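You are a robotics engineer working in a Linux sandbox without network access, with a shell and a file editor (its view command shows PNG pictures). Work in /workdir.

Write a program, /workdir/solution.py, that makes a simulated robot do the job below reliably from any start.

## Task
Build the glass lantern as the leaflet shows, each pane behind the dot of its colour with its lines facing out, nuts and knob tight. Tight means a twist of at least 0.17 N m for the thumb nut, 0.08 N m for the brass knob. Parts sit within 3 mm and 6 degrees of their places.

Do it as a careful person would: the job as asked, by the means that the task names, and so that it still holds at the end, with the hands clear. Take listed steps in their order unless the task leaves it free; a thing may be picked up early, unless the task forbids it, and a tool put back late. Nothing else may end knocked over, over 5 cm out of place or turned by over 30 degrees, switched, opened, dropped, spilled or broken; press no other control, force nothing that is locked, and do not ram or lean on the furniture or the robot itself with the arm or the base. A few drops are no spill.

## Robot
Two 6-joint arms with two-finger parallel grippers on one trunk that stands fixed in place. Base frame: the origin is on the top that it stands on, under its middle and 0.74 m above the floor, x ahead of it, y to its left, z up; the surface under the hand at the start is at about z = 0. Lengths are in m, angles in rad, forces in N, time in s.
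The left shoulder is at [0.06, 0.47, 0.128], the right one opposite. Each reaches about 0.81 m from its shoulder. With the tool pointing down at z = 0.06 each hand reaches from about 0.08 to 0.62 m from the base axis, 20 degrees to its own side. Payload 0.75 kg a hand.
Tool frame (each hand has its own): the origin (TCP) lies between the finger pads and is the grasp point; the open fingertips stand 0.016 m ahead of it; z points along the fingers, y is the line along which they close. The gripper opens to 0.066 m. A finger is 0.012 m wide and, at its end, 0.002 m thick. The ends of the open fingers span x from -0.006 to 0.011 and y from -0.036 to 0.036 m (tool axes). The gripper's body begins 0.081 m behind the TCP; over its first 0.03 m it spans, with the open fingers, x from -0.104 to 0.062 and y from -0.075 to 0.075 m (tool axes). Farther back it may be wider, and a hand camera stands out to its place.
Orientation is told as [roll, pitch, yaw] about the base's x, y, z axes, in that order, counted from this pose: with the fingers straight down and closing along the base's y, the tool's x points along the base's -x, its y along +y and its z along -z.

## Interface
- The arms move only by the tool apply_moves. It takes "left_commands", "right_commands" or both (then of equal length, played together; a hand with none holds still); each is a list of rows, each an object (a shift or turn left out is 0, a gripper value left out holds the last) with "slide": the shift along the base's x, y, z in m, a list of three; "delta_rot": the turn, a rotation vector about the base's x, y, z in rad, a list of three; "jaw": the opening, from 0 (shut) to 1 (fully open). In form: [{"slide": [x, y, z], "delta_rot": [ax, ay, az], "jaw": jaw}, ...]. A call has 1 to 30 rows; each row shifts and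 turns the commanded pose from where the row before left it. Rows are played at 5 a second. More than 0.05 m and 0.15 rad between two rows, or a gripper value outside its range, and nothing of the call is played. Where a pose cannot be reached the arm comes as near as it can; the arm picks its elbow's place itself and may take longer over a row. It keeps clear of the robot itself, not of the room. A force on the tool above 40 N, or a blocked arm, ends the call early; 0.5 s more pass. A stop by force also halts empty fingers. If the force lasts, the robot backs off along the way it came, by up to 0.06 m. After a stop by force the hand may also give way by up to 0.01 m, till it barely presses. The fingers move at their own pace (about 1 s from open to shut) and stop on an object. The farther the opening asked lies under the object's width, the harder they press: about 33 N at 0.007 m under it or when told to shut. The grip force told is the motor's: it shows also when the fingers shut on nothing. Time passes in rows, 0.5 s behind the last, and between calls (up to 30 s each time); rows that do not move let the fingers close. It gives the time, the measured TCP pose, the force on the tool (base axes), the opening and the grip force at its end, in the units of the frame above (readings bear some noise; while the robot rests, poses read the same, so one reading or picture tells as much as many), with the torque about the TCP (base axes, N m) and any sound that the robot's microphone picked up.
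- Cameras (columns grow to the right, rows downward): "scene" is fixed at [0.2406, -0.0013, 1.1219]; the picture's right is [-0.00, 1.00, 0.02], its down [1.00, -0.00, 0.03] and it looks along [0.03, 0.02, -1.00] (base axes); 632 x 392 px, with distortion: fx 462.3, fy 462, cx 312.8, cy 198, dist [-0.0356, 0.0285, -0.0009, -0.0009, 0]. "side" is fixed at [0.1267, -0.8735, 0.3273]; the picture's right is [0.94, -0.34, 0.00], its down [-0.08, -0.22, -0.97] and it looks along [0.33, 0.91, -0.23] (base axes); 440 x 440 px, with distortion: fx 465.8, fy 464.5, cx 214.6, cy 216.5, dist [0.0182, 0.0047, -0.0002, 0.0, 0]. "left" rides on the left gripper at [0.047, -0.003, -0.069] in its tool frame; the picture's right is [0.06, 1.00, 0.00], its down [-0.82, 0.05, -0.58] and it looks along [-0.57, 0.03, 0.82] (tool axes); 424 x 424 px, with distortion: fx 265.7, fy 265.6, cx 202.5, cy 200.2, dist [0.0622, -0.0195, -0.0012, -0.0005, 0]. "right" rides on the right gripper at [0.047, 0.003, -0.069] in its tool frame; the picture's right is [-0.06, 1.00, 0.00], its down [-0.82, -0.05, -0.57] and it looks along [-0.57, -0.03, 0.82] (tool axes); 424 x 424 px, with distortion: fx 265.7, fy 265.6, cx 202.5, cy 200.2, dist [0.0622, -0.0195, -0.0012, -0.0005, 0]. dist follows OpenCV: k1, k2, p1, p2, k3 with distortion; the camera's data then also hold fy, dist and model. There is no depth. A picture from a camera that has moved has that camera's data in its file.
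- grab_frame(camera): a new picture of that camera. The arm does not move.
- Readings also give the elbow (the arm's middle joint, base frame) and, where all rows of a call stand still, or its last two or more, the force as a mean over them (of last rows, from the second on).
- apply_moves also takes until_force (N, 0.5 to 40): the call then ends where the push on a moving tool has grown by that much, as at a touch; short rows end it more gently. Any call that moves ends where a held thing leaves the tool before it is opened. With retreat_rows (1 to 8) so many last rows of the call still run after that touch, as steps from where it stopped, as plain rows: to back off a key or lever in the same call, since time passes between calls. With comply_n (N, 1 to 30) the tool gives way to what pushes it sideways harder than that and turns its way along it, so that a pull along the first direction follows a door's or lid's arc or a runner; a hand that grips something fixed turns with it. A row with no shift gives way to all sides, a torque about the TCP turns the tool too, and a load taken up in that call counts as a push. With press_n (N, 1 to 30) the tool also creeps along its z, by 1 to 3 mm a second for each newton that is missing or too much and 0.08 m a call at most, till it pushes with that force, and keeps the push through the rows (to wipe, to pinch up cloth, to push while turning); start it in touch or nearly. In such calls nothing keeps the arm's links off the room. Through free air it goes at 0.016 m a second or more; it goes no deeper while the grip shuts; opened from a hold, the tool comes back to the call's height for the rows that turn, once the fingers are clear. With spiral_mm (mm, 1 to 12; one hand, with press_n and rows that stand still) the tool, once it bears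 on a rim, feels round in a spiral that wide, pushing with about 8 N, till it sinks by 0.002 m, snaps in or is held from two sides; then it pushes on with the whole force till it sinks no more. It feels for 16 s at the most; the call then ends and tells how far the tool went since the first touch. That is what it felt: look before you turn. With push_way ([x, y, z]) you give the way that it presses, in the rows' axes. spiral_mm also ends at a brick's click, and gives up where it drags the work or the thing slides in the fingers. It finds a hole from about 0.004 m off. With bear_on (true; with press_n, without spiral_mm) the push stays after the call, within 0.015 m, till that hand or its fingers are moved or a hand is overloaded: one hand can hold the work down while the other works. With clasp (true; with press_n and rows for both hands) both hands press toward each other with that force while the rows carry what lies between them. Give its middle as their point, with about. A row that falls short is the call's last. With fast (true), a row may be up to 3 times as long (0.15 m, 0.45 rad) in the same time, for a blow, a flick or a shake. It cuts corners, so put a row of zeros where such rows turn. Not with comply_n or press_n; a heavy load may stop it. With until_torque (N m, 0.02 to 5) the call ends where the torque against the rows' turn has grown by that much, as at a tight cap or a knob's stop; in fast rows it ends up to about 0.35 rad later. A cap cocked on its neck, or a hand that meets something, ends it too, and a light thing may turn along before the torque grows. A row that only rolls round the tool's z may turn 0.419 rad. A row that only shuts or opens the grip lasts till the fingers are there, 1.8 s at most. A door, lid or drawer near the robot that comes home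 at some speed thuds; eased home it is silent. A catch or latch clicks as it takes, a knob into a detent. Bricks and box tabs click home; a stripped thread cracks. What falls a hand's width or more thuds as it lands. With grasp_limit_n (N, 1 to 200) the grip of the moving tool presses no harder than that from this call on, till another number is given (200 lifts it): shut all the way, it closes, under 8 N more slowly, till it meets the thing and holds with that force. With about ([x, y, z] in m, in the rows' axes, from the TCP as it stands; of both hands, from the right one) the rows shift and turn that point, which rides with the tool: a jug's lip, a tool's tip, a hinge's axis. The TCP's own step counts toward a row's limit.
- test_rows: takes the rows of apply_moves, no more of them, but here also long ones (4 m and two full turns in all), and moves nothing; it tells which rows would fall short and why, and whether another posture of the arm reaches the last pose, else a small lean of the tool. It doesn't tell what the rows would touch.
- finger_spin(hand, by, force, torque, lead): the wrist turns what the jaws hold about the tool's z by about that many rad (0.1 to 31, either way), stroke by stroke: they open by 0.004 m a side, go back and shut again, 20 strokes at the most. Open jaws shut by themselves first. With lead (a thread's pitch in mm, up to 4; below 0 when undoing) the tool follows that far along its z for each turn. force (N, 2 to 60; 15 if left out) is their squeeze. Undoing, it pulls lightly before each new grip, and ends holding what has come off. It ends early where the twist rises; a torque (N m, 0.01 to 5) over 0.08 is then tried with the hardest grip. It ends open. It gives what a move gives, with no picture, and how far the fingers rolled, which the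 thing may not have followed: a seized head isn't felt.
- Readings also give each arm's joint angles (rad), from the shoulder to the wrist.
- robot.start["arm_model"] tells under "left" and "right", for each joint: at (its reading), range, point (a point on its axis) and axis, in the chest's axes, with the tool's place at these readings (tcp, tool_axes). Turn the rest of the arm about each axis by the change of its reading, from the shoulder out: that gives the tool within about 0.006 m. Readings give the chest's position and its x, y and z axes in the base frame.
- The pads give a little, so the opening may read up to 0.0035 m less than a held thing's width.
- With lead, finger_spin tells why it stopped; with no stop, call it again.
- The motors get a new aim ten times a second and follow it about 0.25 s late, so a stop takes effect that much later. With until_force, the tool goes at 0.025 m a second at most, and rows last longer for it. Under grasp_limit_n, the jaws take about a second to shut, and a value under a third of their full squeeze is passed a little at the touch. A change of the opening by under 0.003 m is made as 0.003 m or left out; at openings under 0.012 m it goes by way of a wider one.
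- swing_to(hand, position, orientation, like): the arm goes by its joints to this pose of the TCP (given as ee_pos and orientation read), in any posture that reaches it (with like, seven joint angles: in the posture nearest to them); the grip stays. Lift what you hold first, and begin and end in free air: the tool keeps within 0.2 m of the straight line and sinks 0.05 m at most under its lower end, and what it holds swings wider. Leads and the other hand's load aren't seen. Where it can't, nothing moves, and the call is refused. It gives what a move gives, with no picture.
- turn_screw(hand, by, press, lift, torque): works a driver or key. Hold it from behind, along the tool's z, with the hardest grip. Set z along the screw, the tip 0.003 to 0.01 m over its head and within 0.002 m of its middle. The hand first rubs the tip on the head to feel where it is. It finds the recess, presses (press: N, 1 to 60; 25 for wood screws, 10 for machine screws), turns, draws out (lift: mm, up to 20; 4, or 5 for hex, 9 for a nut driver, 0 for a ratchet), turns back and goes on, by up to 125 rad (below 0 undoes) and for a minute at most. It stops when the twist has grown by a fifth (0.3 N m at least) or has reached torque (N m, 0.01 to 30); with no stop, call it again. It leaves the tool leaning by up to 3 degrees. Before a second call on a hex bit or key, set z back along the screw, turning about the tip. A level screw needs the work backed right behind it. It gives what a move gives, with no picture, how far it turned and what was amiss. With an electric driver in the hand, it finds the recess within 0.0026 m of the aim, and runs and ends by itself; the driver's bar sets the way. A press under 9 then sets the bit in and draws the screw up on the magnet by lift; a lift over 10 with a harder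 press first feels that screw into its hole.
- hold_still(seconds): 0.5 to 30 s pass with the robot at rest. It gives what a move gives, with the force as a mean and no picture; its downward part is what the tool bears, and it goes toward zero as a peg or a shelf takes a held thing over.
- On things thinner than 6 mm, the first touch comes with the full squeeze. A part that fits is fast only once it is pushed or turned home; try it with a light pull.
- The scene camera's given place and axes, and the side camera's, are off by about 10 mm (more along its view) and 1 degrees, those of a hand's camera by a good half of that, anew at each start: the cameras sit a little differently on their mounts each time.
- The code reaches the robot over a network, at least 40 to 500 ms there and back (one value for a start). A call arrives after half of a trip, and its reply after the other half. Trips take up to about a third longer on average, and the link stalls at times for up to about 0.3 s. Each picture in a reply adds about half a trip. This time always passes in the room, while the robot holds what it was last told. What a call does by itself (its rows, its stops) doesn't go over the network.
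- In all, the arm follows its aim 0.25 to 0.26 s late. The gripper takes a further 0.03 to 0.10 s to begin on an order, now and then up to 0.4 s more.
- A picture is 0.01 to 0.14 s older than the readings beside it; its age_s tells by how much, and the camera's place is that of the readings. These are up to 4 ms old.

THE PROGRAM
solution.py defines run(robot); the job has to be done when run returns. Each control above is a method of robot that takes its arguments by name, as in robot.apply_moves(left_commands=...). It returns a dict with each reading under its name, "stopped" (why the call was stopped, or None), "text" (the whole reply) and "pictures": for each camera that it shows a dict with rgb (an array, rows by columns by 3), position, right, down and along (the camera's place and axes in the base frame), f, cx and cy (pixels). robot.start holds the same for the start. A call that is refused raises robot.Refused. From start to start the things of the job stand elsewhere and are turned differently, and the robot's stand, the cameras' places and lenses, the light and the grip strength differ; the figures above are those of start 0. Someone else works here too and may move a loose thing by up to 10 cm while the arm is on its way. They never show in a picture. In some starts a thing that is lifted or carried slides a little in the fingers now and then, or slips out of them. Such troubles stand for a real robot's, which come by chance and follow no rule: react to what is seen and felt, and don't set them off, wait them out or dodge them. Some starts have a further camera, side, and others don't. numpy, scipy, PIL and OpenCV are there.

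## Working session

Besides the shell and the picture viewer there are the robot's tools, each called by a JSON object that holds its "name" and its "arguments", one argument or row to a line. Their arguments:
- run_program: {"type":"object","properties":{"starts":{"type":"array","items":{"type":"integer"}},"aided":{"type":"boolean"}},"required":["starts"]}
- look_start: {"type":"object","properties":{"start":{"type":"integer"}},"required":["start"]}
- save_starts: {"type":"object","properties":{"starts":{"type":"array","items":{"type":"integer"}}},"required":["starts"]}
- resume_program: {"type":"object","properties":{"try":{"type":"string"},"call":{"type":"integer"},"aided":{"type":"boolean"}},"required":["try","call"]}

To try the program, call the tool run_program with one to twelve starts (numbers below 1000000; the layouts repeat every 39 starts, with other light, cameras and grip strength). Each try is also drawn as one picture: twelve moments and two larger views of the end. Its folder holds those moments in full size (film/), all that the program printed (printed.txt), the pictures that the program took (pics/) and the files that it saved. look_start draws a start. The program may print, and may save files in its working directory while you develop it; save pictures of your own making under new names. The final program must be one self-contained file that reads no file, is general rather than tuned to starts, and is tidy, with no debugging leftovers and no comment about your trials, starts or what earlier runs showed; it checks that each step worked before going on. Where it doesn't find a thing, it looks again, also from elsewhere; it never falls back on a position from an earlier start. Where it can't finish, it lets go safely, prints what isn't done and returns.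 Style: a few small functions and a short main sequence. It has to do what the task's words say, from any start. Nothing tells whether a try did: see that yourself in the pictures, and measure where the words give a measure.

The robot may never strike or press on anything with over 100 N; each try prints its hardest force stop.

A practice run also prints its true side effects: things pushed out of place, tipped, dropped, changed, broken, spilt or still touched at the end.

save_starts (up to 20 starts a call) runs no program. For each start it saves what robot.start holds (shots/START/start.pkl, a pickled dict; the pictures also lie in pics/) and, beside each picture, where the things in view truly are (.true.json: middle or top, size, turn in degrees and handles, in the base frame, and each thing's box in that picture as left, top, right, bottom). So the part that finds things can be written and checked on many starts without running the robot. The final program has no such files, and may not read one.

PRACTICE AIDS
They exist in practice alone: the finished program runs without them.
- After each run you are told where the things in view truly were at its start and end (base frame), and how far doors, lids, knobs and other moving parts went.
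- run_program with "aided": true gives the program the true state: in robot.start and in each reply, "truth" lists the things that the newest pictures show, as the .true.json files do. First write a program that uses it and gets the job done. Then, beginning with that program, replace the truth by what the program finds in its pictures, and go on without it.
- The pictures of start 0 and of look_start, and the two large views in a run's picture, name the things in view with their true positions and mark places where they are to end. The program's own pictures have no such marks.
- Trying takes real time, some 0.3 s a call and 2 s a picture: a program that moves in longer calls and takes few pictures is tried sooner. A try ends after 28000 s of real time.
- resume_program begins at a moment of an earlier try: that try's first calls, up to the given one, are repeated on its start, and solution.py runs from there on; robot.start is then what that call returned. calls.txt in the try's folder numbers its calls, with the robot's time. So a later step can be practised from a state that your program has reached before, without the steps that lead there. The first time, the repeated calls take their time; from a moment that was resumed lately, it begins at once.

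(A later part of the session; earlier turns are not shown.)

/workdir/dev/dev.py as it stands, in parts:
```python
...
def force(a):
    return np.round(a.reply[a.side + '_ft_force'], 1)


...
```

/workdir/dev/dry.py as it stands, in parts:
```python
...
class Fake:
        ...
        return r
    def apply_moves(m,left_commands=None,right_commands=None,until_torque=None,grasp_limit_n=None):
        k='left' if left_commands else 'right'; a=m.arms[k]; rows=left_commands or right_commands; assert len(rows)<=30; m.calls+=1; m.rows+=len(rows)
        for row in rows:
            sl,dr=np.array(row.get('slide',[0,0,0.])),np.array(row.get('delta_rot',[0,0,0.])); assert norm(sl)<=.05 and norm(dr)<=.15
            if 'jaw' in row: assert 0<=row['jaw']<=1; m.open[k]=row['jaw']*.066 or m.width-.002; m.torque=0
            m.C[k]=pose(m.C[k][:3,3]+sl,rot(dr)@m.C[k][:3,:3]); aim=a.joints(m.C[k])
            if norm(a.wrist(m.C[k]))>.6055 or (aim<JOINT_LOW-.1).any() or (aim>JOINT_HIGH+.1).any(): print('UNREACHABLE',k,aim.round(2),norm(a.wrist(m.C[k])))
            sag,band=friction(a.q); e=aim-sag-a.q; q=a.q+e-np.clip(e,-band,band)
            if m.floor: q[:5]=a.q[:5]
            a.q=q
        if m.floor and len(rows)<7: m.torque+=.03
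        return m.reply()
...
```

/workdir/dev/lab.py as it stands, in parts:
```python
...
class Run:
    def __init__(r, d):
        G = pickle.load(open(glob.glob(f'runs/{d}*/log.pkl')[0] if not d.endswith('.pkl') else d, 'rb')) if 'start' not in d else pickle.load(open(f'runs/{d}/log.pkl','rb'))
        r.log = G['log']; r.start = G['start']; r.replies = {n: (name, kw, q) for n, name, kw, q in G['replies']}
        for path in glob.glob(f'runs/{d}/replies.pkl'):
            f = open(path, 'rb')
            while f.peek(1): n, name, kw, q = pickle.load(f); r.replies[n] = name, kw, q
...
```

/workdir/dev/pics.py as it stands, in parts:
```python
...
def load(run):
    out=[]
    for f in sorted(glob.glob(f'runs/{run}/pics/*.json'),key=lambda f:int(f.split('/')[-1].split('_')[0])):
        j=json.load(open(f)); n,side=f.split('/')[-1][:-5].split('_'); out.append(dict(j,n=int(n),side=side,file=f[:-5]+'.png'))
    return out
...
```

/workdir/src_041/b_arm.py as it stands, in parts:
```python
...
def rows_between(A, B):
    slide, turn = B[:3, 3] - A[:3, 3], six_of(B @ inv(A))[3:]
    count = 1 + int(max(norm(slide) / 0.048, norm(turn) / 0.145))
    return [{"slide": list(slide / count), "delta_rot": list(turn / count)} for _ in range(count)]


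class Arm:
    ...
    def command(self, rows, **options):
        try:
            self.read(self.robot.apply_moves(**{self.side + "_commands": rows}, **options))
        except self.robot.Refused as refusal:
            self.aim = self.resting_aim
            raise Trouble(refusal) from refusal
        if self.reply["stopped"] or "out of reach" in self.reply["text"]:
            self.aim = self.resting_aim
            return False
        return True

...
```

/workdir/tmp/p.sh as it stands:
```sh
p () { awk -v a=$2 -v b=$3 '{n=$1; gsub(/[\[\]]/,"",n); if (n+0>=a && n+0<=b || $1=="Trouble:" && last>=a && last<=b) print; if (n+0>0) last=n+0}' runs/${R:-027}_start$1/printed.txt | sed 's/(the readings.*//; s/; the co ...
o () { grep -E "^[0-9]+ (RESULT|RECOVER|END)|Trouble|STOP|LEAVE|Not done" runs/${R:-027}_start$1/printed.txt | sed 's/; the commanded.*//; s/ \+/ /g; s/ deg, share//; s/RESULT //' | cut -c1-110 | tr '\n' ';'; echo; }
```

{"name": "run_program", "arguments": {
  "starts": [225,227,7,114],
  "aided": true
}}

```text
start 225: the program ran to its end; ended at 2375 s after 1237 calls; force stops 8, the hardest at 56 N; side effects: none; picture: runs/041_start225/film.png
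truly, at the start (base frame, m): slate lantern base middle [0.354, 0.016, 0.072], turned 77.0 degrees; grooved post middle [0.254, 0.336, 0.067], turned -20.0 degrees; grooved post middle [0.232, 0.275, 0.067], turned -20.0 degrees; grooved post middle [0.209, 0.214, 0.067], turned -20.0 degrees; grooved post middle [0.31, 0.315, 0.067], turned -20.0 degrees; grooved post middle [0.288, 0.254, 0.067], turned -20.0 degrees; grooved post middle [0.265, 0.193, 0.067], turned -20.0 degrees; red pane middle [0.254, -0.325, 0.062], turned 175.0 degrees; orange pane middle [0.264, -0.205, 0.062], turned 175.0 degrees; yellow pane middle [0.247, -0.404, 0.062], turned 175.0 degrees; green pane middle [0.261, -0.245, 0.062], turned 175.0 degrees; blue pane middle [0.25, -0.365, 0.062], turned 175.0 degrees; purple pane middle [0.257, -0.285, 0.062], turned 175.0 degrees; glass candle cup middle [0.174, -0.086, 0.016], turned 47.0 degrees; votive candle middle [0.531, -0.379, 0.025], turned 142.0 degrees; top ring middle [0.524, 0.362, 0.02], turned -112.0 degrees
truly, at the end (base frame, m): slate lantern base middle [0.226, -0.036, 0.072], turned 86.0 degrees; grooved post middle [0.291, -0.005, 0.073], turned 25.0 degrees; grooved post middle [0.161, -0.067, 0.073], turned -155.0 degrees; grooved post middle [0.22, -0.107, 0.073], turned -93.0 degrees; grooved post middle [0.231, 0.036, 0.073], turned 87.0 degrees; grooved post middle [0.166, 0.005, 0.073], turned 145.0 degrees; grooved post middle [0.285, -0.076, 0.073], turned -35.0 degrees; red pane middle [0.254, -0.325, 0.062], turned 175.0 degrees; orange pane middle [0.264, -0.205, 0.062], turned 175.0 degrees; yellow pane middle [0.247, -0.404, 0.062], turned 175.0 degrees; green pane middle [0.261, -0.245, 0.062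], turned 175.0 degrees; blue pane middle [0.25, -0.365, 0.062], turned 175.0 degrees; purple pane middle [0.257, -0.285, 0.062], turned 175.0 degrees; glass candle cup middle [0.112, -0.191, 0.016], turned 51.0 degrees; votive candle middle [0.531, -0.379, 0.025], turned 142.0 degrees; top ring middle [0.225, -0.036, 0.13], turned -154.0 degrees
-0.0 1s
981 STOCK complete 21s candle(525,-382,1) cup(109,-190,0) nut(144,210,13) nut(184,315,13) nut(165,267,14) knobL(158,252,9)
981 ---- knob
  981 plan knob  left cost 0.39 lean -0.84 q5 -2.07 -> 2.60  (0.4s)
  981 plan knob  left cost 0.44 lean 0.88 q5 0.95 -> 0.06  (1.4s)
  985 fit loose/take knob 0.46 n[45] 0.8 0.9 -0.2 0.6 -0.3 0.5
  988 fit loose/close_in knob 0.38 n[48] -0.1 -0.1 0.3 -1.1 0.5 -1.9
  988 grip knob opening 0.0470 off 2.4 0.5 -22.5 
Trouble: the knob is no longer where it was seen
988 RECOVER
  1059 LANTERN 0.1 0.2 -0.4 -0.0 -0.0 0.0 1s
1059 STOCK complete 25s candle(525,-382,1) cup(110,-190,0) nut(184,315,14) nut(145,210,13) nut(165,267,14) knobL(158,251,10)
1059 ---- knob
  1059 plan knob  left cost 0.39 lean -0.84 q5 -2.08 -> 2.60  (0.4s)
  1059 plan knob  left cost 0.44 lean 0.88 q5 0.95 -> 0.06  (1.5s)
  1063 fit loose/take knob 0.39 n[50] 1.1 0.5 -0.7 1.9 -0.8 3.0
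Trouble: the knob is no longer as it was seen
1063 RECOVER
  1134 LANTERN 0.0 -0.3 0.3 0.0 0.0 -0.1 1s
1134 STOCK complete 23s candle(525,-382,1) cup(110,-190,0) nut(144,210,13) nut(165,267,14) nut(184,315,13) knobL(157,281,9)
1134 ---- knob
  1134 plan knob  left cost 0.97 lean -0.84 q5 0.01 -> 2.60  (0.2s)
  1134 plan knob  left cost 0.86 lean -0.84 q5 0.01 -> 2.52  (0.3s)
  1134 plan knob  left cost 1.07 lean -0.88 q5 0.02 -> 0.04  (1.0s)
  1134 plan knob  left cost 1.07 lean -0.88 q5 0.02 -> 0.02  (1.0s)
  1134 plan knob  left cost 1.07 lean -0.88 q5 0.02 -> 0.00  (1.0s)
  1138 fit loose/take knob 0.36 n[38] 0.7 -1.3 -0.0 -0.2 -0.0 2.3
Trouble: the knob is no longer as it was seen
1138 RECOVER
  1209 LANTERN 0.1 -0.0 0.2 -0.0 0.0 0.0 1s
1209 STOCK complete 25s candle(525,-383,1) cup(110,-190,0) nut(145,210,13) nut(184,315,14) nut(165,267,14) knobL(178,300,11)
1209 ---- knob
  1209 plan knob  left cost 0.21 lean 0.76 q5 1.52 -> 0.02  (0.2s)
  1209 plan knob  left cost 0.32 lean 0.97 q5 0.74 -> 0.04  (1.3s)
  1213 fit loose/take knob 0.66 n[19] 0.8 -0.7 -0.3 0.4 -0.3 2.0
  1216 fit loose/close_in knob 0.47 n[26] -0.1 1.0 0.4 -2.4 0.6 -0.7
  1223 fit loose/close_in knob 0.57 n[24] 0.9 0.2 -0.4 1.2 -0.4 1.7
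  1230 fit loose/close_in knob 0.62 n[23] 0.5 -0.7 0.1 -1.0 0.4 1.7
  [1231] STOP apply_moves stopped in row 1 (left hand): the force on the tool passed its limit at 56 N (the readings are from after the stop); the commanded pose is now the measured one
  1231 grip knob opening 0.0398 off -1.6 2.3 -1.7 
Trouble: the fingers missed the knob
Not done: knob
1237 END

start 227: the program ran to its end; ended at 1416 s after 684 calls; force stops 0; side effects: none; picture: runs/041_start227/film.png
truly, at the start (base frame, m): slate lantern base middle [0.176, 0.024, 0.072], turned 8.0 degrees; grooved post middle [0.253, 0.371, 0.067], turned -5.0 degrees; grooved post middle [0.248, 0.306, 0.067], turned -5.0 degrees; grooved post middle [0.242, 0.241, 0.067], turned -5.0 degrees; grooved post middle [0.313, 0.366, 0.067], turned -5.0 degrees; grooved post middle [0.307, 0.301, 0.067], turned -5.0 degrees; grooved post middle [0.302, 0.236, 0.067], turned -5.0 degrees; red pane middle [0.265, -0.27, 0.062], turned 178.0 degrees; orange pane middle [0.269, -0.15, 0.062], turned 178.0 degrees; yellow pane middle [0.261, -0.35, 0.062], turned 178.0 degrees; green pane middle [0.268, -0.19, 0.062], turned 178.0 degrees; blue pane middle [0.263, -0.31, 0.062], turned 178.0 degrees; purple pane middle [0.266, -0.23, 0.062], turned 178.0 degrees; glass candle cup middle [0.513, -0.252, 0.016], turned -3.0 degrees; votive candle middle [0.371, -0.313, 0.025], turned 81.0 degrees; top ring middle [0.512, 0.396, 0.02], turned -83.0 degrees
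truly, at the end (base frame, m): slate lantern base middle [0.199, -0.016, 0.072], turned -2.0 degrees; grooved post middle [0.165, 0.048, 0.073], turned 117.0 degrees; grooved post middle [0.271, -0.019, 0.073], turned -5.0 degrees; grooved post middle [0.127, -0.013, 0.073], turned 177.0 degrees; grooved post middle [0.237, 0.046, 0.073], turned 58.0 degrees; grooved post middle [0.233, -0.08, 0.073], turned -64.0 degrees; grooved post middle [0.16, -0.077, 0.073], turned -123.0 degrees; red pane middle [0.265, -0.27, 0.062], turned 178.0 degrees; orange pane middle [0.269, -0.15, 0.062], turned 178.0 degrees; yellow pane middle [0.261, -0.35, 0.062], turned 178.0 degrees; green pane middle [0.268, -0.19, 0.062], turned 178.0 degrees; blue pane middle [0.263, -0.31, 0.062], turned 178.0 degrees; purple pane middle [0.266, -0.23, 0.062], turned 178.0 degrees; glass candle cup middle [0.513, -0.252, 0.016], turned -3.0 degrees; votive candle middle [0.371, -0.313, 0.025], turned 81.0 degrees; top ring middle [0.199, -0.016, 0.13], turned -122.0 degrees
.6 | base -0.6 -0.6 0.1 -0.1 | cam -0.6 -0.2 0.2
  565 M close_in 0.72/132 L 0.81/525 off -0.1 -0.1 2.9 0.0 tilt 0.0 0.0 | part 0.5 0.7 -0.7 | base 0.6 0.9 0.0 0.1 | cam 0.5 0.4 0.1
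  566 grip knob opening 0.0238 off -1.1 0.8 0.4 h 2.9
  568 roll 5.51 did 5.50 moved [-0.8  0.8 -0.3] torque 0.03 [2.  7.4 7.3] 0.0238
  575 M close_in 0.64/101 L 0.79/521 off -0.5 -0.2 2.9 0.0 tilt 0.0 0.0 | part -0.6 1.3 0.8 | base 0.0 -0.4 0.1 0.2 | cam 0.2 0.1 0.2
  579 M close_in 0.63/106 L 0.80/532 off -0.3 -0.2 2.6 0.0 tilt 0.0 0.0 | part 0.0 0.2 -0.5 | base -0.2 -0.4 -0.2 -0.1 | cam -0.1 -0.4 -0.2
  580 grip knob opening 0.0238 off 0.6 0.0 -0.3 h 2.6
  582 roll 5.12 did 5.11 moved [-2.1 -0.3 -0.8] torque 0.08 [ 0.2 -0.3  2.6] 0.0238
  589 M close_in 0.68/105 L 0.84/531 off -0.7 -0.2 2.8 0.0 tilt 0.0 0.0 | part -0.4 -0.1 1.1 | base 0.2 0.6 -0.0 -0.3 | cam 0.1 0.0 0.0
  593 M close_in 0.70/109 L 0.85/532 off -0.2 0.0 2.5 0.0 tilt 0.0 0.0 | part 0.3 -0.2 -0.4 | base 0.0 -0.2 -0.1 0.0 | cam 0.0 -0.2 -0.1
  594 grip knob opening 0.0238 off -0.4 -0.1 -1.5 h 2.5
  596 roll 5.11 did 5.11 moved [-0.8 -0.3 -0.8] torque 0.07 [-0.8 -4.7  2.5] 0.0238
  603 M close_in 0.77/108 L 0.85/524 off -0.0 -0.1 1.1 0.0 tilt 0.0 0.0 | part -0.3 0.6 -0.2 | base -0.3 0.4 0.1 -0.0 | cam -0.1 0.4 0.0
  607 M close_in 0.72/104 L 0.85/513 off -0.1 -0.1 0.7 0.0 tilt 0.0 0.0 | part 0.2 -0.1 -0.2 | base 0.2 -0.3 0.2 -0.0 | cam 0.1 -0.3 0.2
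  612 M close_in 0.69/104 L 0.85/522 off -0.0 -0.2 0.9 0.0 tilt 0.0 0.0 | part 0.1 0.1 0.1 | base 0.0 -0.1 -0.1 0.0 | cam 0.0 -0.1 -0.1
  613 grip knob opening 0.0234 off -0.5 0.2 0.5 h 0.9
  639 TIGHT False push 11 did 5.00/5.10 moved -0.8 -0.9 -1.6 w 23.8 M 5 8 5 5 6 6 6 4 3 7 5 1 6 9 6 7 6 8 3 5 4 4 7 5 10
  646 M close_in 0.62/107 L 0.82/522 off -0.7 -0.2 1.1 0.0 tilt 0.0 0.0 | part -0.2 -0.1 0.8 | base -0.7 -0.2 -0.1 0.1 | cam -0.1 0.5 -0.1
  650 M close_in 0.66/107 L 0.82/520 off -0.7 -0.3 1.1 0.0 tilt 0.0 0.0 | part 0.7 0.3 0.1 | base 0.2 -0.1 0.1 -0.1 | cam 0.2 -0.2 0.1
  653 M close_in 0.64/110 L 0.83/528 off -0.7 -0.3 1.2 0.0 tilt 0.0 0.0 | part 0.7 0.5 0.0 | base -0.0 -0.0 -0.0 0.0 | cam 0.0 0.0 0.0
  654 grip knob opening 0.0238 off 0.1 0.5 2.1 h 1.2
  673 TIGHT True push 11 did 3.18/5.21 moved -2.4 -1.3 -1.0 w 23.8 M 2 8 5 4 7 5 7 8 5 2 6 5 6 13 14 19 20 34
  678 M leave 0.78/163 L 0.85/577 off -0.1 -0.5 -0.5 0.0 tilt 0.0 -0.0 | part -0.1 -0.5 -1.0 | base -0.3 -0.8 -0.2 0.1 | cam -0.3 -0.9 -0.1
678 RESULT knob [-0.1 -0.5 -0.5] 0.0 deg, share 0.78
684 END

start 7: the program ran to its end; ended at 1195 s after 595 calls; force stops 0; side effects: none; picture: runs/041_start7/film.png
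truly, at the start (base frame, m): slate lantern base middle [0.198, -0.024, 0.072], turned -84.0 degrees; grooved post middle [0.219, 0.276, 0.067], turned 29.0 degrees; grooved post middle [0.25, 0.219, 0.067], turned 29.0 degrees; grooved post middle [0.281, 0.162, 0.067], turned 29.0 degrees; grooved post middle [0.272, 0.305, 0.067], turned 29.0 degrees; grooved post middle [0.303, 0.248, 0.067], turned 29.0 degrees; grooved post middle [0.334, 0.191, 0.067], turned 29.0 degrees; red pane middle [0.211, -0.326, 0.062], turned -166.0 degrees; orange pane middle [0.181, -0.21, 0.062], turned -166.0 degrees; yellow pane middle [0.23, -0.404, 0.062], turned -166.0 degrees; green pane middle [0.191, -0.248, 0.062], turned -166.0 degrees; blue pane middle [0.221, -0.365, 0.062], turned -166.0 degrees; purple pane middle [0.201, -0.287, 0.062], turned -166.0 degrees; glass candle cup middle [0.432, 0.037, 0.016], turned 122.0 degrees; votive candle middle [0.599, -0.449, 0.025], turned -63.0 degrees; top ring middle [0.558, 0.256, 0.02], turned -96.0 degrees
truly, at the end (base frame, m): slate lantern base middle [0.198, -0.026, 0.072], turned -84.0 degrees; grooved post middle [0.207, -0.098, 0.073], turned -84.0 degrees; grooved post middle [0.14, -0.069, 0.073], turned -143.0 degrees; grooved post middle [0.19, 0.045, 0.073], turned 96.0 degrees; grooved post middle [0.264, -0.055, 0.073], turned -24.0 degrees; grooved post middle [0.256, 0.016, 0.073], turned 37.0 degrees; grooved post middle [0.132, 0.003, 0.073], turned 157.0 degrees; red pane middle [0.211, -0.326, 0.062], turned -166.0 degrees; orange pane middle [0.181, -0.21, 0.062], turned -166.0 degrees; yellow pane middle [0.23, -0.404, 0.062], turned -166.0 degrees; green pane middle [0.191, -0.248, 0.062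], turned -166.0 degrees; blue pane middle [0.221, -0.365, 0.062], turned -166.0 degrees; purple pane middle [0.201, -0.287, 0.062], turned -166.0 degrees; glass candle cup middle [0.432, 0.037, 0.016], turned 122.0 degrees; votive candle middle [0.599, -0.449, 0.025], turned -63.0 degrees; top ring middle [0.198, -0.027, 0.13], turned 156.0 degrees
 0.01 [1.9 3.5 4.6] 0.0238
  444 M close_in 0.80/102 L 0.88/593 off -0.4 -0.2 3.2 0.0 tilt 0.0 -0.0 | part 0.6 -0.5 -0.0 | base 0.3 0.0 0.1 -0.2 | cam 0.2 0.1 0.1
  445 grip knob opening 0.0240 off -1.2 0.6 -0.8 h 3.2
  447 roll 5.11 did 5.10 moved [ 0.4 -0.8 -1. ] torque 0.03 [-0.2  2.5  5.1] 0.024
  458 M close_in 0.82/109 L 0.90/598 off -0.4 0.2 2.3 0.0 tilt 0.0 -0.0 | part 0.2 -0.0 -0.1 | base 0.3 0.1 0.1 0.0 | cam 0.3 0.3 0.0
  462 M close_in 0.79/97 L 0.89/590 off -0.5 -0.2 2.4 0.0 tilt 0.0 -0.0 | part 0.3 -0.0 0.1 | base -0.1 -0.2 -0.0 0.0 | cam -0.1 -0.2 -0.0
  463 grip knob opening 0.0238 off 0.4 1.2 1.5 h 2.4
  465 roll 5.11 did 5.10 moved [-0.9 -0.2 -0.8] torque 0.08 [-1.6 -0.3  2. ] 0.0238
  476 M close_in 0.88/108 L 0.89/595 off -0.3 0.0 1.5 0.0 tilt 0.0 -0.0 | part 0.6 0.1 0.1 | base 0.1 0.0 0.2 0.0 | cam -0.2 -0.1 0.1
  479 M close_in 0.83/93 L 0.88/584 off -0.3 -0.1 1.5 0.0 tilt 0.0 -0.0 | part 0.5 0.4 -0.2 | base 0.2 0.3 -0.2 -0.0 | cam 0.2 0.2 -0.2
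  484 M close_in 0.83/103 L 0.89/590 off -0.3 -0.1 1.6 0.0 tilt 0.0 -0.0 | part 0.3 -0.2 -0.2 | base -0.1 -0.3 -0.2 -0.0 | cam -0.0 -0.3 -0.2
  485 grip knob opening 0.0240 off -0.0 -0.1 0.6 h 1.6
  511 TIGHT False push 10 did 4.98/5.12 moved -0.2 -1.4 -1.0 w 24.0 M 5 4 7 6 4 5 6 6 5 3 10 7 5 7 1 4 7 2 5 6 3 5 2 4 6
  522 M close_in 0.80/115 L 0.89/607 off -0.2 -0.2 0.8 0.0 tilt 0.0 -0.0 | part 0.1 -0.3 0.2 | base 0.1 -0.4 0.2 0.1 | cam 0.0 0.2 0.1
  526 M close_in 0.81/105 L 0.89/601 off -0.4 -0.2 1.0 0.0 tilt 0.0 -0.0 | part 0.4 0.3 0.4 | base 0.0 0.0 0.2 0.0 | cam 0.0 0.0 0.2
  527 grip knob opening 0.0238 off -0.5 0.7 0.9 h 1.0
  554 TIGHT False push 10 did 5.19/5.25 moved -0.1 -0.6 -2.0 w 23.8 M 8 4 7 7 4 2 3 5 6 8 10 5 10 5 7 7 4 3 5 5 8 8 5 1 6 7
  565 M close_in 0.87/113 L 0.89/599 off -0.4 0.1 -0.0 0.0 tilt 0.0 -0.0 | part 0.7 -0.6 -0.3 | base 0.1 -0.6 -0.2 -0.0 | cam 0.1 -0.0 -0.1
  569 M close_in 0.85/102 L 0.89/595 off -0.4 -0.1 0.1 0.0 tilt 0.0 -0.0 | part 0.5 0.0 0.0 | base 0.1 -0.1 -0.0 0.0 | cam 0.1 -0.1 -0.0
  573 M close_in 0.89/100 L 0.89/584 off -0.6 -0.1 0.2 0.0 tilt 0.0 -0.0 | part 0.3 0.3 0.2 | base -0.1 0.1 0.1 0.0 | cam -0.1 0.0 0.1
  574 grip knob opening 0.0240 off 0.2 -0.2 2.0 h 0.2
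  584 TIGHT True push 10 did 1.59/5.17 moved -0.2 -1.9 -1.7 w 23.8 M 5 4 3 1 9 8 21 21 15
  589 M leave 0.86/161 L 0.89/662 off -0.2 -0.2 -0.6 0.0 tilt 0.0 -0.0 | part 1.1 -0.3 -0.8 | base 1.2 -0.6 -0.1 -0.1 | cam 1.3 -0.5 -0.2
589 RESULT knob [-0.2 -0.2 -0.6] 0.0 deg, share 0.86
595 END

start 114: the program ran to its end; ended at 1425 s after 744 calls; force stops 0; side effects: none; picture: runs/041_start114/film.png
truly, at the start (base frame, m): slate lantern base middle [0.3, 0.05, 0.072], turned -90.0 degrees; grooved post middle [0.251, 0.42, 0.067], turned -7.0 degrees; grooved post middle [0.243, 0.356, 0.067], turned -7.0 degrees; grooved post middle [0.235, 0.291, 0.067], turned -7.0 degrees; grooved post middle [0.311, 0.413, 0.067], turned -7.0 degrees; grooved post middle [0.303, 0.349, 0.067], turned -7.0 degrees; grooved post middle [0.295, 0.284, 0.067], turned -7.0 degrees; red pane middle [0.166, -0.233, 0.062], turned 158.0 degrees; orange pane middle [0.212, -0.122, 0.062], turned 158.0 degrees; yellow pane middle [0.136, -0.307, 0.062], turned 158.0 degrees; green pane middle [0.197, -0.159, 0.062], turned 158.0 degrees; blue pane middle [0.151, -0.27, 0.062], turned 158.0 degrees; purple pane middle [0.182, -0.196, 0.062], turned 158.0 degrees; glass candle cup middle [0.412, -0.31, 0.016], turned -90.0 degrees; votive candle middle [0.402, -0.107, 0.025], turned -44.0 degrees; top ring middle [0.568, 0.36, 0.02], turned -70.0 degrees
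truly, at the end (base frame, m): slate lantern base middle [0.194, 0.005, 0.072], turned -105.0 degrees; grooved post middle [0.214, 0.074, 0.073], turned 75.0 degrees; grooved post middle [0.175, -0.065, 0.073], turned -106.0 degrees; grooved post middle [0.124, -0.013, 0.073], turned -166.0 degrees; grooved post middle [0.144, 0.057, 0.073], turned 133.0 degrees; grooved post middle [0.245, -0.046, 0.073], turned -46.0 degrees; grooved post middle [0.264, 0.023, 0.073], turned 13.0 degrees; red pane middle [0.166, -0.235, 0.062], turned 158.0 degrees; orange pane middle [0.21, -0.124, 0.062], turned 158.0 degrees; yellow pane middle [0.136, -0.31, 0.062], turned 158.0 degrees; green pane middle [0.195, -0.161, 0.062], turned 158.0 degrees; blue pane middle [0.151, -0.273, 0.062], turned 158.0 degrees; purple pane middle [0.18, -0.198, 0.062], turned 158.0 degrees; glass candle cup middle [0.412, -0.31, 0.016], turned -90.0 degrees; votive candle middle [0.402, -0.107, 0.025], turned -44.0 degrees; top ring middle [0.194, 0.004, 0.13], turned -166.0 degrees

  592 grip knob opening 0.0237 off -0.4 -0.4 -1.2 h 4.2
  594 roll 5.51 did 5.50 moved [ 0.1 -0.6 -0.9] torque 0.04 [ 4.6 15.8 15.4] 0.0237
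  601 M close_in 0.73/108 L 0.84/650 off -0.1 -0.2 3.4 0.0 tilt 0.0 0.0 | part -0.8 0.3 0.3 | base 0.2 0.1 0.1 0.0 | cam 0.4 0.1 0.2
  602 grip knob opening 0.0238 off -0.3 0.7 -0.5 h 3.4
  604 roll 5.12 did 5.11 moved [-0.4 -0.7 -0.6] torque 0.04 [ 0.4 -0.8  3.3] 0.0238
  615 M close_in 0.73/120 L 0.85/660 off -0.1 -0.2 3.1 0.0 tilt 0.0 0.0 | part 0.4 -0.0 0.5 | base 0.0 -0.3 -0.0 0.0 | cam -0.2 0.0 0.2
  619 M close_in 0.73/108 L 0.85/648 off -0.1 -0.4 3.0 0.0 tilt 0.0 0.0 | part 0.2 0.3 -0.1 | base -0.0 -0.0 -0.0 0.0 | cam -0.0 -0.1 -0.1
  620 grip knob opening 0.0237 off -0.5 0.6 2.1 h 3.0
  622 roll 5.11 did 5.10 moved [-0.  -0.8 -0.3] torque 0.06 [ 0.6 -0.6  2.2] 0.0237
  628 M close_in 0.72/112 L 0.83/641 off -0.3 -0.3 2.4 0.0 tilt 0.0 0.0 | part 0.7 -0.3 0.5 | base -0.4 -0.0 0.2 -0.1 | cam -0.3 0.0 0.2
  631 M close_in 0.72/110 L 0.83/639 off -0.4 -0.4 2.2 0.0 tilt 0.0 0.0 | part 0.6 0.1 -0.3 | base 0.0 -0.2 -0.1 0.1 | cam -0.0 -0.1 -0.1
  635 M close_in 0.71/107 L 0.84/645 off -0.3 -0.4 1.9 0.0 tilt 0.0 0.0 | part 0.5 0.6 -0.1 | base 0.2 0.4 0.1 0.0 | cam 0.2 0.3 0.1
  636 grip knob opening 0.0238 off -0.1 0.9 0.4 h 1.9
  662 TIGHT False push 11 did 4.99/5.12 moved -1.0 0.2 -1.3 w 23.8 M 7 10 7 7 10 6 11 8 6 2 6 7 6 6 6 9 6 11 8 8 5 7 6 8 10
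  673 M close_in 0.69/120 L 0.83/656 off -0.2 -0.2 1.4 0.0 tilt 0.0 0.0 | part 0.1 -0.5 -0.0 | base -0.2 -0.6 -0.3 -0.1 | cam -0.1 -0.5 -0.3
  676 M close_in 0.71/109 L 0.84/641 off -0.2 -0.3 1.6 0.0 tilt 0.0 0.0 | part 0.4 0.4 0.2 | base 0.1 0.2 0.1 -0.0 | cam 0.2 0.2 0.1
  677 grip knob opening 0.0237 off -0.5 -0.3 2.3 h 1.6
  704 TIGHT False push 11 did 5.19/5.25 moved -0.7 -0.5 -1.1 w 23.7 M 11 5 5 4 6 6 5 3 2 6 8 9 1 7 9 7 5 5 8 6 8 5 10 10 7 8
  711 M close_in 0.69/110 L 0.86/645 off -0.2 -0.4 0.2 0.0 tilt 0.0 0.0 | part -0.4 0.2 -0.2 | base -0.1 -0.4 0.2 0.1 | cam 0.1 -0.3 0.1
  715 M close_in 0.69/108 L 0.86/646 off -0.0 -0.4 0.3 0.0 tilt 0.0 0.0 | part 0.1 0.3 0.1 | base -0.1 -0.1 -0.0 -0.0 | cam 0.0 -0.2 -0.1
  716 grip knob opening 0.0235 off 0.7 0.1 0.3 h 0.3
  733 TIGHT True push 11 did 2.98/5.17 moved -1.8 -1.5 -0.7 w 23.5 M 2 10 8 5 7 7 6 7 7 5 4 6 12 14 18 25
  738 M leave 0.80/160 L 0.86/689 off 0.1 -0.5 -0.7 0.0 tilt 0.0 -0.0 | part -0.3 -0.7 -1.2 | base -0.4 -0.7 -0.4 0.1 | cam -0.6 -0.9 -0.5
738 RESULT knob [ 0.1 -0.5 -0.7] 0.0 deg, share 0.80
744 END
```

```bash
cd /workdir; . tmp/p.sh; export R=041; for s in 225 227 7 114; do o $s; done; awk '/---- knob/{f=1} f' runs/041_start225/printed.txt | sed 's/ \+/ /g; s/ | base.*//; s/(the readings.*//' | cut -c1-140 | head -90
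```

```text
286 post 1 [ 0.4 0.3 -0.3] -0.7 0.89;323 post 2 [-0.1 0. -0.2] 0.9 0.84;375 post 3 [-0.4 -0.3 -0.5] -0.1 0.91;410 post 4 [ 0. 0.2 -0.4] -0.2 0.83;459 post 5 [-0.1 0.6 0.1] 0.3 0.93;501 post 6 [ 0.2 -0.4 0. ] -0.0 0.96;550 top ring [-0.5 0.5 0.5] 0.3 0.93;593 cap [-0.6 0. -0.7] 0.0 0.89; [607] STOP apply_moves stopped in row 6 (right hand): the held thing left the tool;Trouble: stopped in row 6 (right hand): the held thing left the tool;607 RECOVER;Trouble: pretended;719 RECOVER; [815] STOP apply_moves stopped in row 2 (left hand): the force on the tool passed its limit at 52 N (the read; [818] STOP apply_moves stopped in row 2 (left hand): the force on the tool passed its limit at 45 N (the read; [821] STOP apply_moves stopped in row 2 (left hand): the force on the tool passed its limit at 47 N (the read; [825] STOP apply_moves stopped in row 2 (left hand): the force on the tool passed its limit at 42 N (the read; [828] STOP apply_moves stopped in row 2 (left hand): the force on the tool passed its limit at 43 N (the read; [831] STOP apply_moves stopped in row 2 (left hand): the force on the tool passed its limit at 42 N (the read; [834] STOP apply_moves stopped in row 2 (left hand): the force on the tool passed its limit at 48 N (the read;Trouble: the fingers do not get round the knob;835 RECOVER;Trouble: the knob is no longer as it was seen;910 RECOVER;Trouble: the knob is no longer where it was seen;988 RECOVER;Trouble: the knob is no longer as it was seen;1063 RECOVER;Trouble: the knob is no longer as it was seen;1138 RECOVER; [1231] STOP apply_moves stopped in row 1 (left hand): the force on the tool passed its limit at 56 N (the rea;Trouble: the fingers missed the knob;Not done: knob;1237 END;
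249 post 1 [ 0.3 -0.5 -1.9] 0.6 0.78;281 post 2 [-0.4 -0.5 -0.7] -1.6 0.65;320 post 3 [-1. -0.6 -0.8] -0.2 0.74;351 post 4 [-0.6 1.1 0.8] 0.3 0.88;386 post 5 [-0.9 0. 0. ] -1.7 0.82;419 post 6 [ 0.3 0.1 -0. ] -1.5 0.85;447 top ring [ 0.1 -0.3 -0.1] 0.0 0.81;478 cap [ 0.5 -0.2 -0.6] 0.0 0.83;Trouble: pretended;517 RECOVER;678 knob [-0.1 -0.5 -0.5] 0.0 0.78;684 END;
138 post 1 [ 0.2 -0.6 -0.4] 0.2 0.91;172 post 2 [-0.5 -0. -0.3] -0.2 0.88;203 post 3 [-0.6 -0. -0.1] 0.4 0.88;237 post 4 [-0. -0.3 0. ] -0.2 0.97;271 post 5 [-0.3 0.5 -0.6] 0.1 0.98;308 post 6 [ 0.5 -0. -0.2] 0.5 0.94;339 top ring [-0.2 0.1 -0.5] -0.1 0.92;372 cap [-0.6 -1.2 -0.9] 0.0 0.93;Trouble: pretended;405 RECOVER;589 knob [-0.2 -0.2 -0.6] 0.0 0.86;595 END;
288 post 1 [ 0.6 -0.4 -1.2] 0.3 0.81;326 post 2 [-0.2 -0.5 -0.9] -2.1 0.67;364 post 3 [-0.7 -0. -0.6] 0.5 0.67;397 post 4 [-0.1 0.2 -0.1] 0.1 0.75;428 post 5 [ 0.2 0. -0.4] 0.5 0.83;467 post 6 [ 0.4 0.6 -0.7] -1.2 0.82;497 top ring [ 0.5 -0.1 -0.4] -0.3 0.74;522 cap [-0.4 0.5 -0.9] 0.0 0.89; [551] STOP apply_moves stopped in row 30 (right hand): the torque grew by the amount asked;Trouble: pretended;554 RECOVER;738 knob [ 0.1 -0.5 -0.7] 0.0 0.80;744 END;
593 ---- knob
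 593 plan knob right cost 0.20 lean 0.00 q5 -0.98 -> -0.01 (0.2s)
 596 fit loose/take knob 0.91 n[51] 0.8 -0.0 -0.5 0.0 0.0 -0.0
 599 fit loose/close_in knob 0.86 n[50] -0.0 0.1 -0.2 0.0 0.0 -0.0
 602 fit loose/close_in knob 0.87 n[54] 0.1 -0.6 1.4 0.0 -0.0 0.0
 605 fit loose/close_in knob 0.82 n[54] 0.1 -0.2 -0.2 -0.0 -0.0 -0.0
 606 grip knob opening 0.0235 off -0.1 1.6 0.3 
 [607] STOP apply_moves stopped in row 6 (right hand): the held thing left the tool; the commanded pose is now the measured one
Trouble: stopped in row 6 (right hand): the held thing left the tool; the commanded pose is now the measured one
607 RECOVER
 679 LANTERN 0.0 -0.4 0.2 -0.0 0.0 0.3 1s
679 STOCK complete 22s candle(525,-383,1) cup(110,-190,0) nut(145,211,13) nut(185,315,14) nut(165,267,14) knob(463,-201,1)
679 ---- knob
 679 plan knob right cost 0.20 lean 0.00 q5 -0.98 -> -0.02 (0.2s)
 681 fit loose/take knob 0.90 n[51] 0.8 0.1 -1.2 0.0 -0.0 -0.0
 684 fit loose/close_in knob 0.87 n[50] 0.0 0.2 0.3 0.0 0.0 -0.0
 687 fit loose/close_in knob 0.83 n[54] -0.1 -0.7 0.8 -0.0 0.0 0.0
 690 fit loose/close_in knob 0.80 n[55] -0.0 0.2 -0.2 0.0 0.0 0.0
 691 grip knob opening 0.0235 off 0.5 0.2 1.4 
 694 WATCH left d 0.251 dip 0.30 skew -1.01 along -0.91 lean 0.91 (5.3s)
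 696 M hover 0.73/82 L 0.86/589 off 1.5 -1.3 36.0 0.0 tilt 0.7 -0.7 | part 0.2 -0.1 -0.8
 699 M line_up 0.72/82 L 0.86/560 off -0.6 -0.1 9.3 0.0 tilt 0.2 -0.5 | part 0.0 0.2 -0.3
 699 fit held/line_up knob 0.71 n[26, 57] 0.1 0.0 -0.1 0.2 -0.3 0.0
 699 M line_up 0.70/82 L 0.86/560 off -0.5 -0.2 9.2 0.0 tilt 0.5 -0.9 | part 0.0 0.0 -0.1
 699 LINED probe [0. 0.] off [-0.53 -0.23 1.24] turn 0.0 tilt [ 0.5 -0.9] [ 7.2 20.4 4.6]
699 SABOTAGE dip
 701 roll 1.00 did 1.00 moved [-0.3 -0.2 -0.2] torque 0.07 [ 2.6 4.2 11.5] 0.0238
 702 roll -1.00 did -1.00 moved [0.1 0.1 0.5] torque -0.03 [-1.5 -0.9 -1.4] 0.0238
 704 M line_up 0.77/82 L 0.87/551 off -0.5 -0.3 5.5 0.0 tilt 1.2 -0.9 | part 0.1 0.0 0.4
 707 M line_up 0.70/81 L 0.72/560 off -1.0 0.1 8.0 0.0 tilt 0.2 -0.1 | part 0.5 -0.4 -0.4
 707 fit held/line_up knob 0.68 n[26, 55] 0.0 0.0 -0.1 0.1 -0.2 -0.0
 707 M line_up 0.71/81 L 0.74/559 off -0.8 -1.6 8.1 0.0 tilt 0.4 -0.3 | part -0.0 0.1 0.0
 710 M line_up 0.83/84 L 0.66/581 off 0.4 3.1 13.4 0.0 tilt -0.2 0.2 | part -0.4 0.3 0.4
 713 M line_up 0.81/83 L 0.70/562 off -1.0 0.2 11.2 0.0 tilt -0.2 0.1 | part -0.1 0.1 -0.1
 713 LINED probe [0. 0.] off [-0.96 0.2 3.24] turn 0.0 tilt [-0.2 0.1] [ 6.5 18.4 4.5]
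 716 roll 5.15 did 5.15 moved [-0.6 0.4 -0.8] torque 0.02 [-2.8 -3.7 2.8] 0.0238
 718 M start_thread 0.75/89 L 0.84/540 off 0.6 -0.2 4.9 0.0 tilt 1.4 1.9 | part -0.4 -0.4 0.6
719 SABOTAGE trouble on the thread
Trouble: pretended
719 RECOVER
 727 fit held/set_down knob 0.90 n[29] -0.2 -0.7 1.1 -0.2 0.1 0.0
 730 FEEL False 2.5 3.4 41.9 0.9 -1.5 -0.1 [1.8 0.2 1.9]
 731 fit held/set_down knob 0.90 n[30] -0.0 -0.3 0.4 -1.5 0.1 -0.0
 734 FEEL False 4.5 4.9 42.2 1.0 -1.7 -0.1 [-9.6 -5.7 1.5]
 737 fit loose/set_down knob 0.79 n[50] -0.1 -0.1 0.3 -0.0 -0.0 0.0
 804 LANTERN 0.5 0.1 0.4 0.0 0.0 0.0 1s
804 STOCK complete 21s candle(525,-382,0) cup(109,-190,0) nut(145,210,13) nut(185,316,13) nut(165,267,14) knobL(151,267,9)
804 ---- knob
 804 plan knob left cost 1.09 lean 0.76 q5 2.47 -> 0.02 (0.5s)
 804 plan knob left cost 1.07 lean -0.84 q5 -0.81 -> -2.61 (0.5s)
 804 plan knob left cost 1.09 lean 0.76 q5 2.47 -> -0.04 (0.4s)
 804 plan knob left cost 0.91 lean 1.00 q5 1.30 -> 0.03 (1.9s)
 804 plan knob left cost 0.91 lean 1.00 q5 1.30 -> 0.01 (1.9s)
 809 fit loose/take knob 0.48 n[9] -2.9 0.6 0.3 -0.0 1.0 -0.7
 812 fit loose/close_in knob 0.47 n[15] 0.2 -0.4 -0.1 -0.0 -0.7 0.8
 [815] STOP apply_moves stopped in row 2 (left hand): the force on the tool passed its limit at 52 N 
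 816 fit loose/close_in knob 0.40 n[17] -0.0 0.4 0.0 0.0 0.4 0.5
 [818] STOP apply_moves stopped in row 2 (left hand): the force on the tool passed its limit at 45 N 
 819 fit loose/close_in knob 0.42 n[13] -1.6 -1.9 -0.1 0.0 -0.4 0.0
 [821] STOP apply_moves stopped in row 2 (left hand): the force on the tool passed its limit at 47 N 
 822 fit loose/close_in knob 0.52 n[13] 0.0 0.5 0.1 0.0 0.5 0.3
 [825] STOP apply_moves stopped in row 2 (left hand): the force on the tool passed its limit at 42 N 
 826 fit loose/close_in knob 0.41 n[13] -2.7 -1.4 -0.1 0.0 -0.3 0.9
 [828] STOP apply_moves stopped in row 2 (left hand): the force on the tool passed its limit at 43 N 
 829 fit loose/close_in knob 0.47 n[15] 0.2 -0.3 -0.1 -0.0 -0.4 0.6
 [831] STOP apply_moves stopped in row 2 (left hand): the force on the tool passed its limit at 42 N 
 832 fit loose/close_in knob 0.44 n[15] -0.5 -0.5 -0.2 -0.1 -0.3 0.4
 [834] STOP apply_moves stopped in row 2 (left hand): the force on the tool passed its limit at 48 N 
 835 fit loose/close_in knob 0.67 n[20] 0.5 0.4 -0.1 -0.1 -0.3 -2.9
 835 grip knob opening 0.0470 off -2.0 -0.2 -4.3 
Trouble: the fingers do not get round the knob
835 RECOVER
 906 LANTERN 0.0 0.0 0.0 -0.0 -0.0 -0.0 1s
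906 STOCK complete 25s candle(525,-382,1) cup(110,-190,0) nut(144,210,13) nut(184,315,14) nut(165,267,14) knobL(190,330,10)
906 ---- knob
 906 plan knob left cost 0.38 lean -0.84 q5 0.86 -> 2.60 (0.4s)
 906 plan knob left cost 0.45 lean -0.88 q5 0.97 -> 0.04 (1.1s)
 910 fit loose/take knob 0.33 n[49] -0.4 -0.2 0.0 0.1 -0.1 -1.2
Trouble: the knob is no longer as it was seen
910 RECOVER
 981 LANTERN -0.2 -0.1 0.1 0.0 -0.0 -0.0 1s
981 STOCK complete 21s candle(525,-382,1) cup(109,-190,0) nut(144,210,13) nut(184,315,13) nut(165,267,14) knobL(158,252,9)
981 ---- knob
 981 plan knob left cost 0.39 lean -0.84 q5 -2.07 -> 2.60 (0.4s)
 981 plan knob left cost 0.44 lean 0.88 q5 0.95 -> 0.06 (1.4s)
 985 fit loose/take knob 0.46 n[45] 0.8 0.9 -0.2 0.6 -0.3 0.5
 988 fit loose/close_in knob 0.38 n[48] -0.1 -0.1 0.3 -1.1 0.5 -1.9
 988 grip knob opening 0.0470 off 2.4 0.5 -22.5 
Trouble: the knob is no longer where it was seen
988 RECOVER
```

View /workdir/runs/041_start225/film.png

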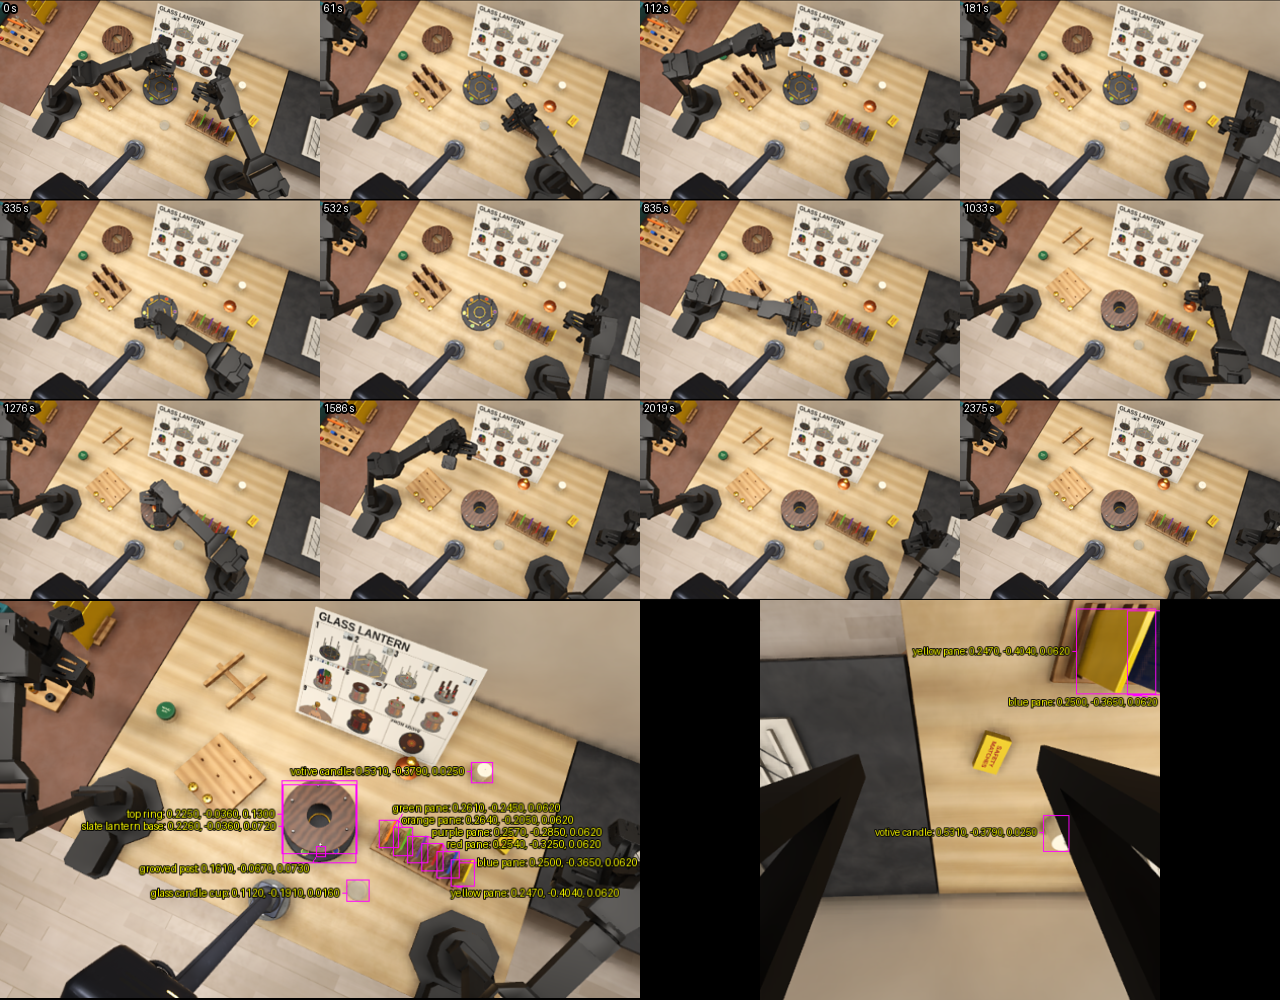

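```bash
cd /workdir && cat > tmp/a.py <<'E'
from dev.lab import *
import pickle
def reps(d):
    G=pickle.load(open(f'runs/{d}/log.pkl','rb')); return G['replies']
R=reps('041_start225')
for n,name,kw,q in R:
    if 809<n<829 and name=='apply_moves':
        side='left' if 'left_commands' in kw else 'right'; rows=kw[side+'_commands']
        print(n,len(rows),(np.sum([r.get('slide',[0,0,0]) for r in rows],0)*1e3).round(1),np.round(q[side+'_ee_pos'],4),np.round(q[side+'_ft_force'],1),bool(q['stopped']))
F=[];A=[]
for st in list(range(220,230)):
    try: R=reps('040_start%d'%st)
    except Exception as e: print(e); continue
    for (n,name,kw,q) in R:
        if name!='apply_moves': continue
        side='left' if 'left_commands' in kw else 'right'; rows=kw[side+'_commands']
        f=q[side+'_ft_force']; A.append((np.linalg.norm(f),f[2],st,n))
        if len(rows)==2 and 'slide' in rows[0] and rows[0]['slide'][2]<-0.0005 and abs(rows[0]['delta_rot'][2])<0.05: F.append((np.linalg.norm(f),f[2],st,n))
F=np.array(F);A=np.array(A)
print(len(F),np.percentile(F[:,0],[50,90,99,100]),np.percentile(F[:,1],[50,90,99,100]))
print(F[np.argsort(-F[:,1])[:8]])
print(len(A),np.percentile(A[:,0],[50,90,99,100]),np.percentile(A[:,1],[50,90,99,100]))
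E
./py tmp/a.py
```

```text
810 4 [ -1.9   0.8 -25.6] [0.1651 0.2723 0.0527] [ 0.4 -2.1  7.3] False
811 2 [ 0.2 -0.7 -2. ] [0.1655 0.2715 0.0497] [ 0.7 -1.1  5.3] False
813 4 [ -1.2   0.1 -19.9] [0.1658 0.2709 0.0328] [ 2.9  2.7 21.3] False
814 2 [-0.4  0.3 -3.6] [0.1658 0.2708 0.0326] [ 6.2  2.6 37. ] False
815 2 [-0.5  0.5 -3.4] [0.1657 0.2706 0.0328] [0.3 0.5 3.3] True
817 3 [-2.9  4.7 -7.5] [0.1647 0.2715 0.0329] [ 1.5  4.8 32.9] False
818 2 [ 0.5  0.3 -3.7] [0.1646 0.2713 0.033 ] [0.8 1.1 2.9] True
820 3 [-4.3  1.7 -7.6] [0.1626 0.2711 0.0329] [ 3.8  1.4 21.6] False
821 2 [ 0.9 -0.9 -3.7] [0.1625 0.2712 0.033 ] [-0.2  2.1  1.4] True
823 3 [-1.2  2.8 -7.6] [0.163  0.2718 0.0329] [ 7.  -3.1 25.9] False
824 2 [ 0.7 -1.  -3.7] [0.1635 0.2711 0.0328] [ 2.   2.6 36.3] False
825 2 [ 0.2 -0.4 -3.7] [0.1634 0.2713 0.033 ] [0.5 1.1 2.2] True
827 3 [-5.7  1.2 -7.6] [0.1606 0.2694 0.0325] [ 4.8  2.7 29.8] False
828 2 [ 0.3  0.1 -3.4] [0.1606 0.269  0.0327] [ 0.7 -0.1  0.6] True
1275 [ 7.0392 17.7694 28.2977 30.2607] [ 4.6  6.6  7.7 12. ]
[[  15.9981   12.      222.     1367.    ]
 [  15.1026   11.8     222.     1395.    ]
 [  16.4049   10.8     221.     1179.    ]
 [  16.2521   10.4     221.     1057.    ]
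 [  12.1713    8.6     221.     1108.    ]
 [  28.159     8.2     227.     1486.    ]
 [   8.3582    8.1     227.     1391.    ]
 [   9.7422    7.9     228.     1044.    ]]
11760 [ 9.5258 22.8629 31.4355 35.5028] [ 2.3    9.1   22.741 31.9  ]
```

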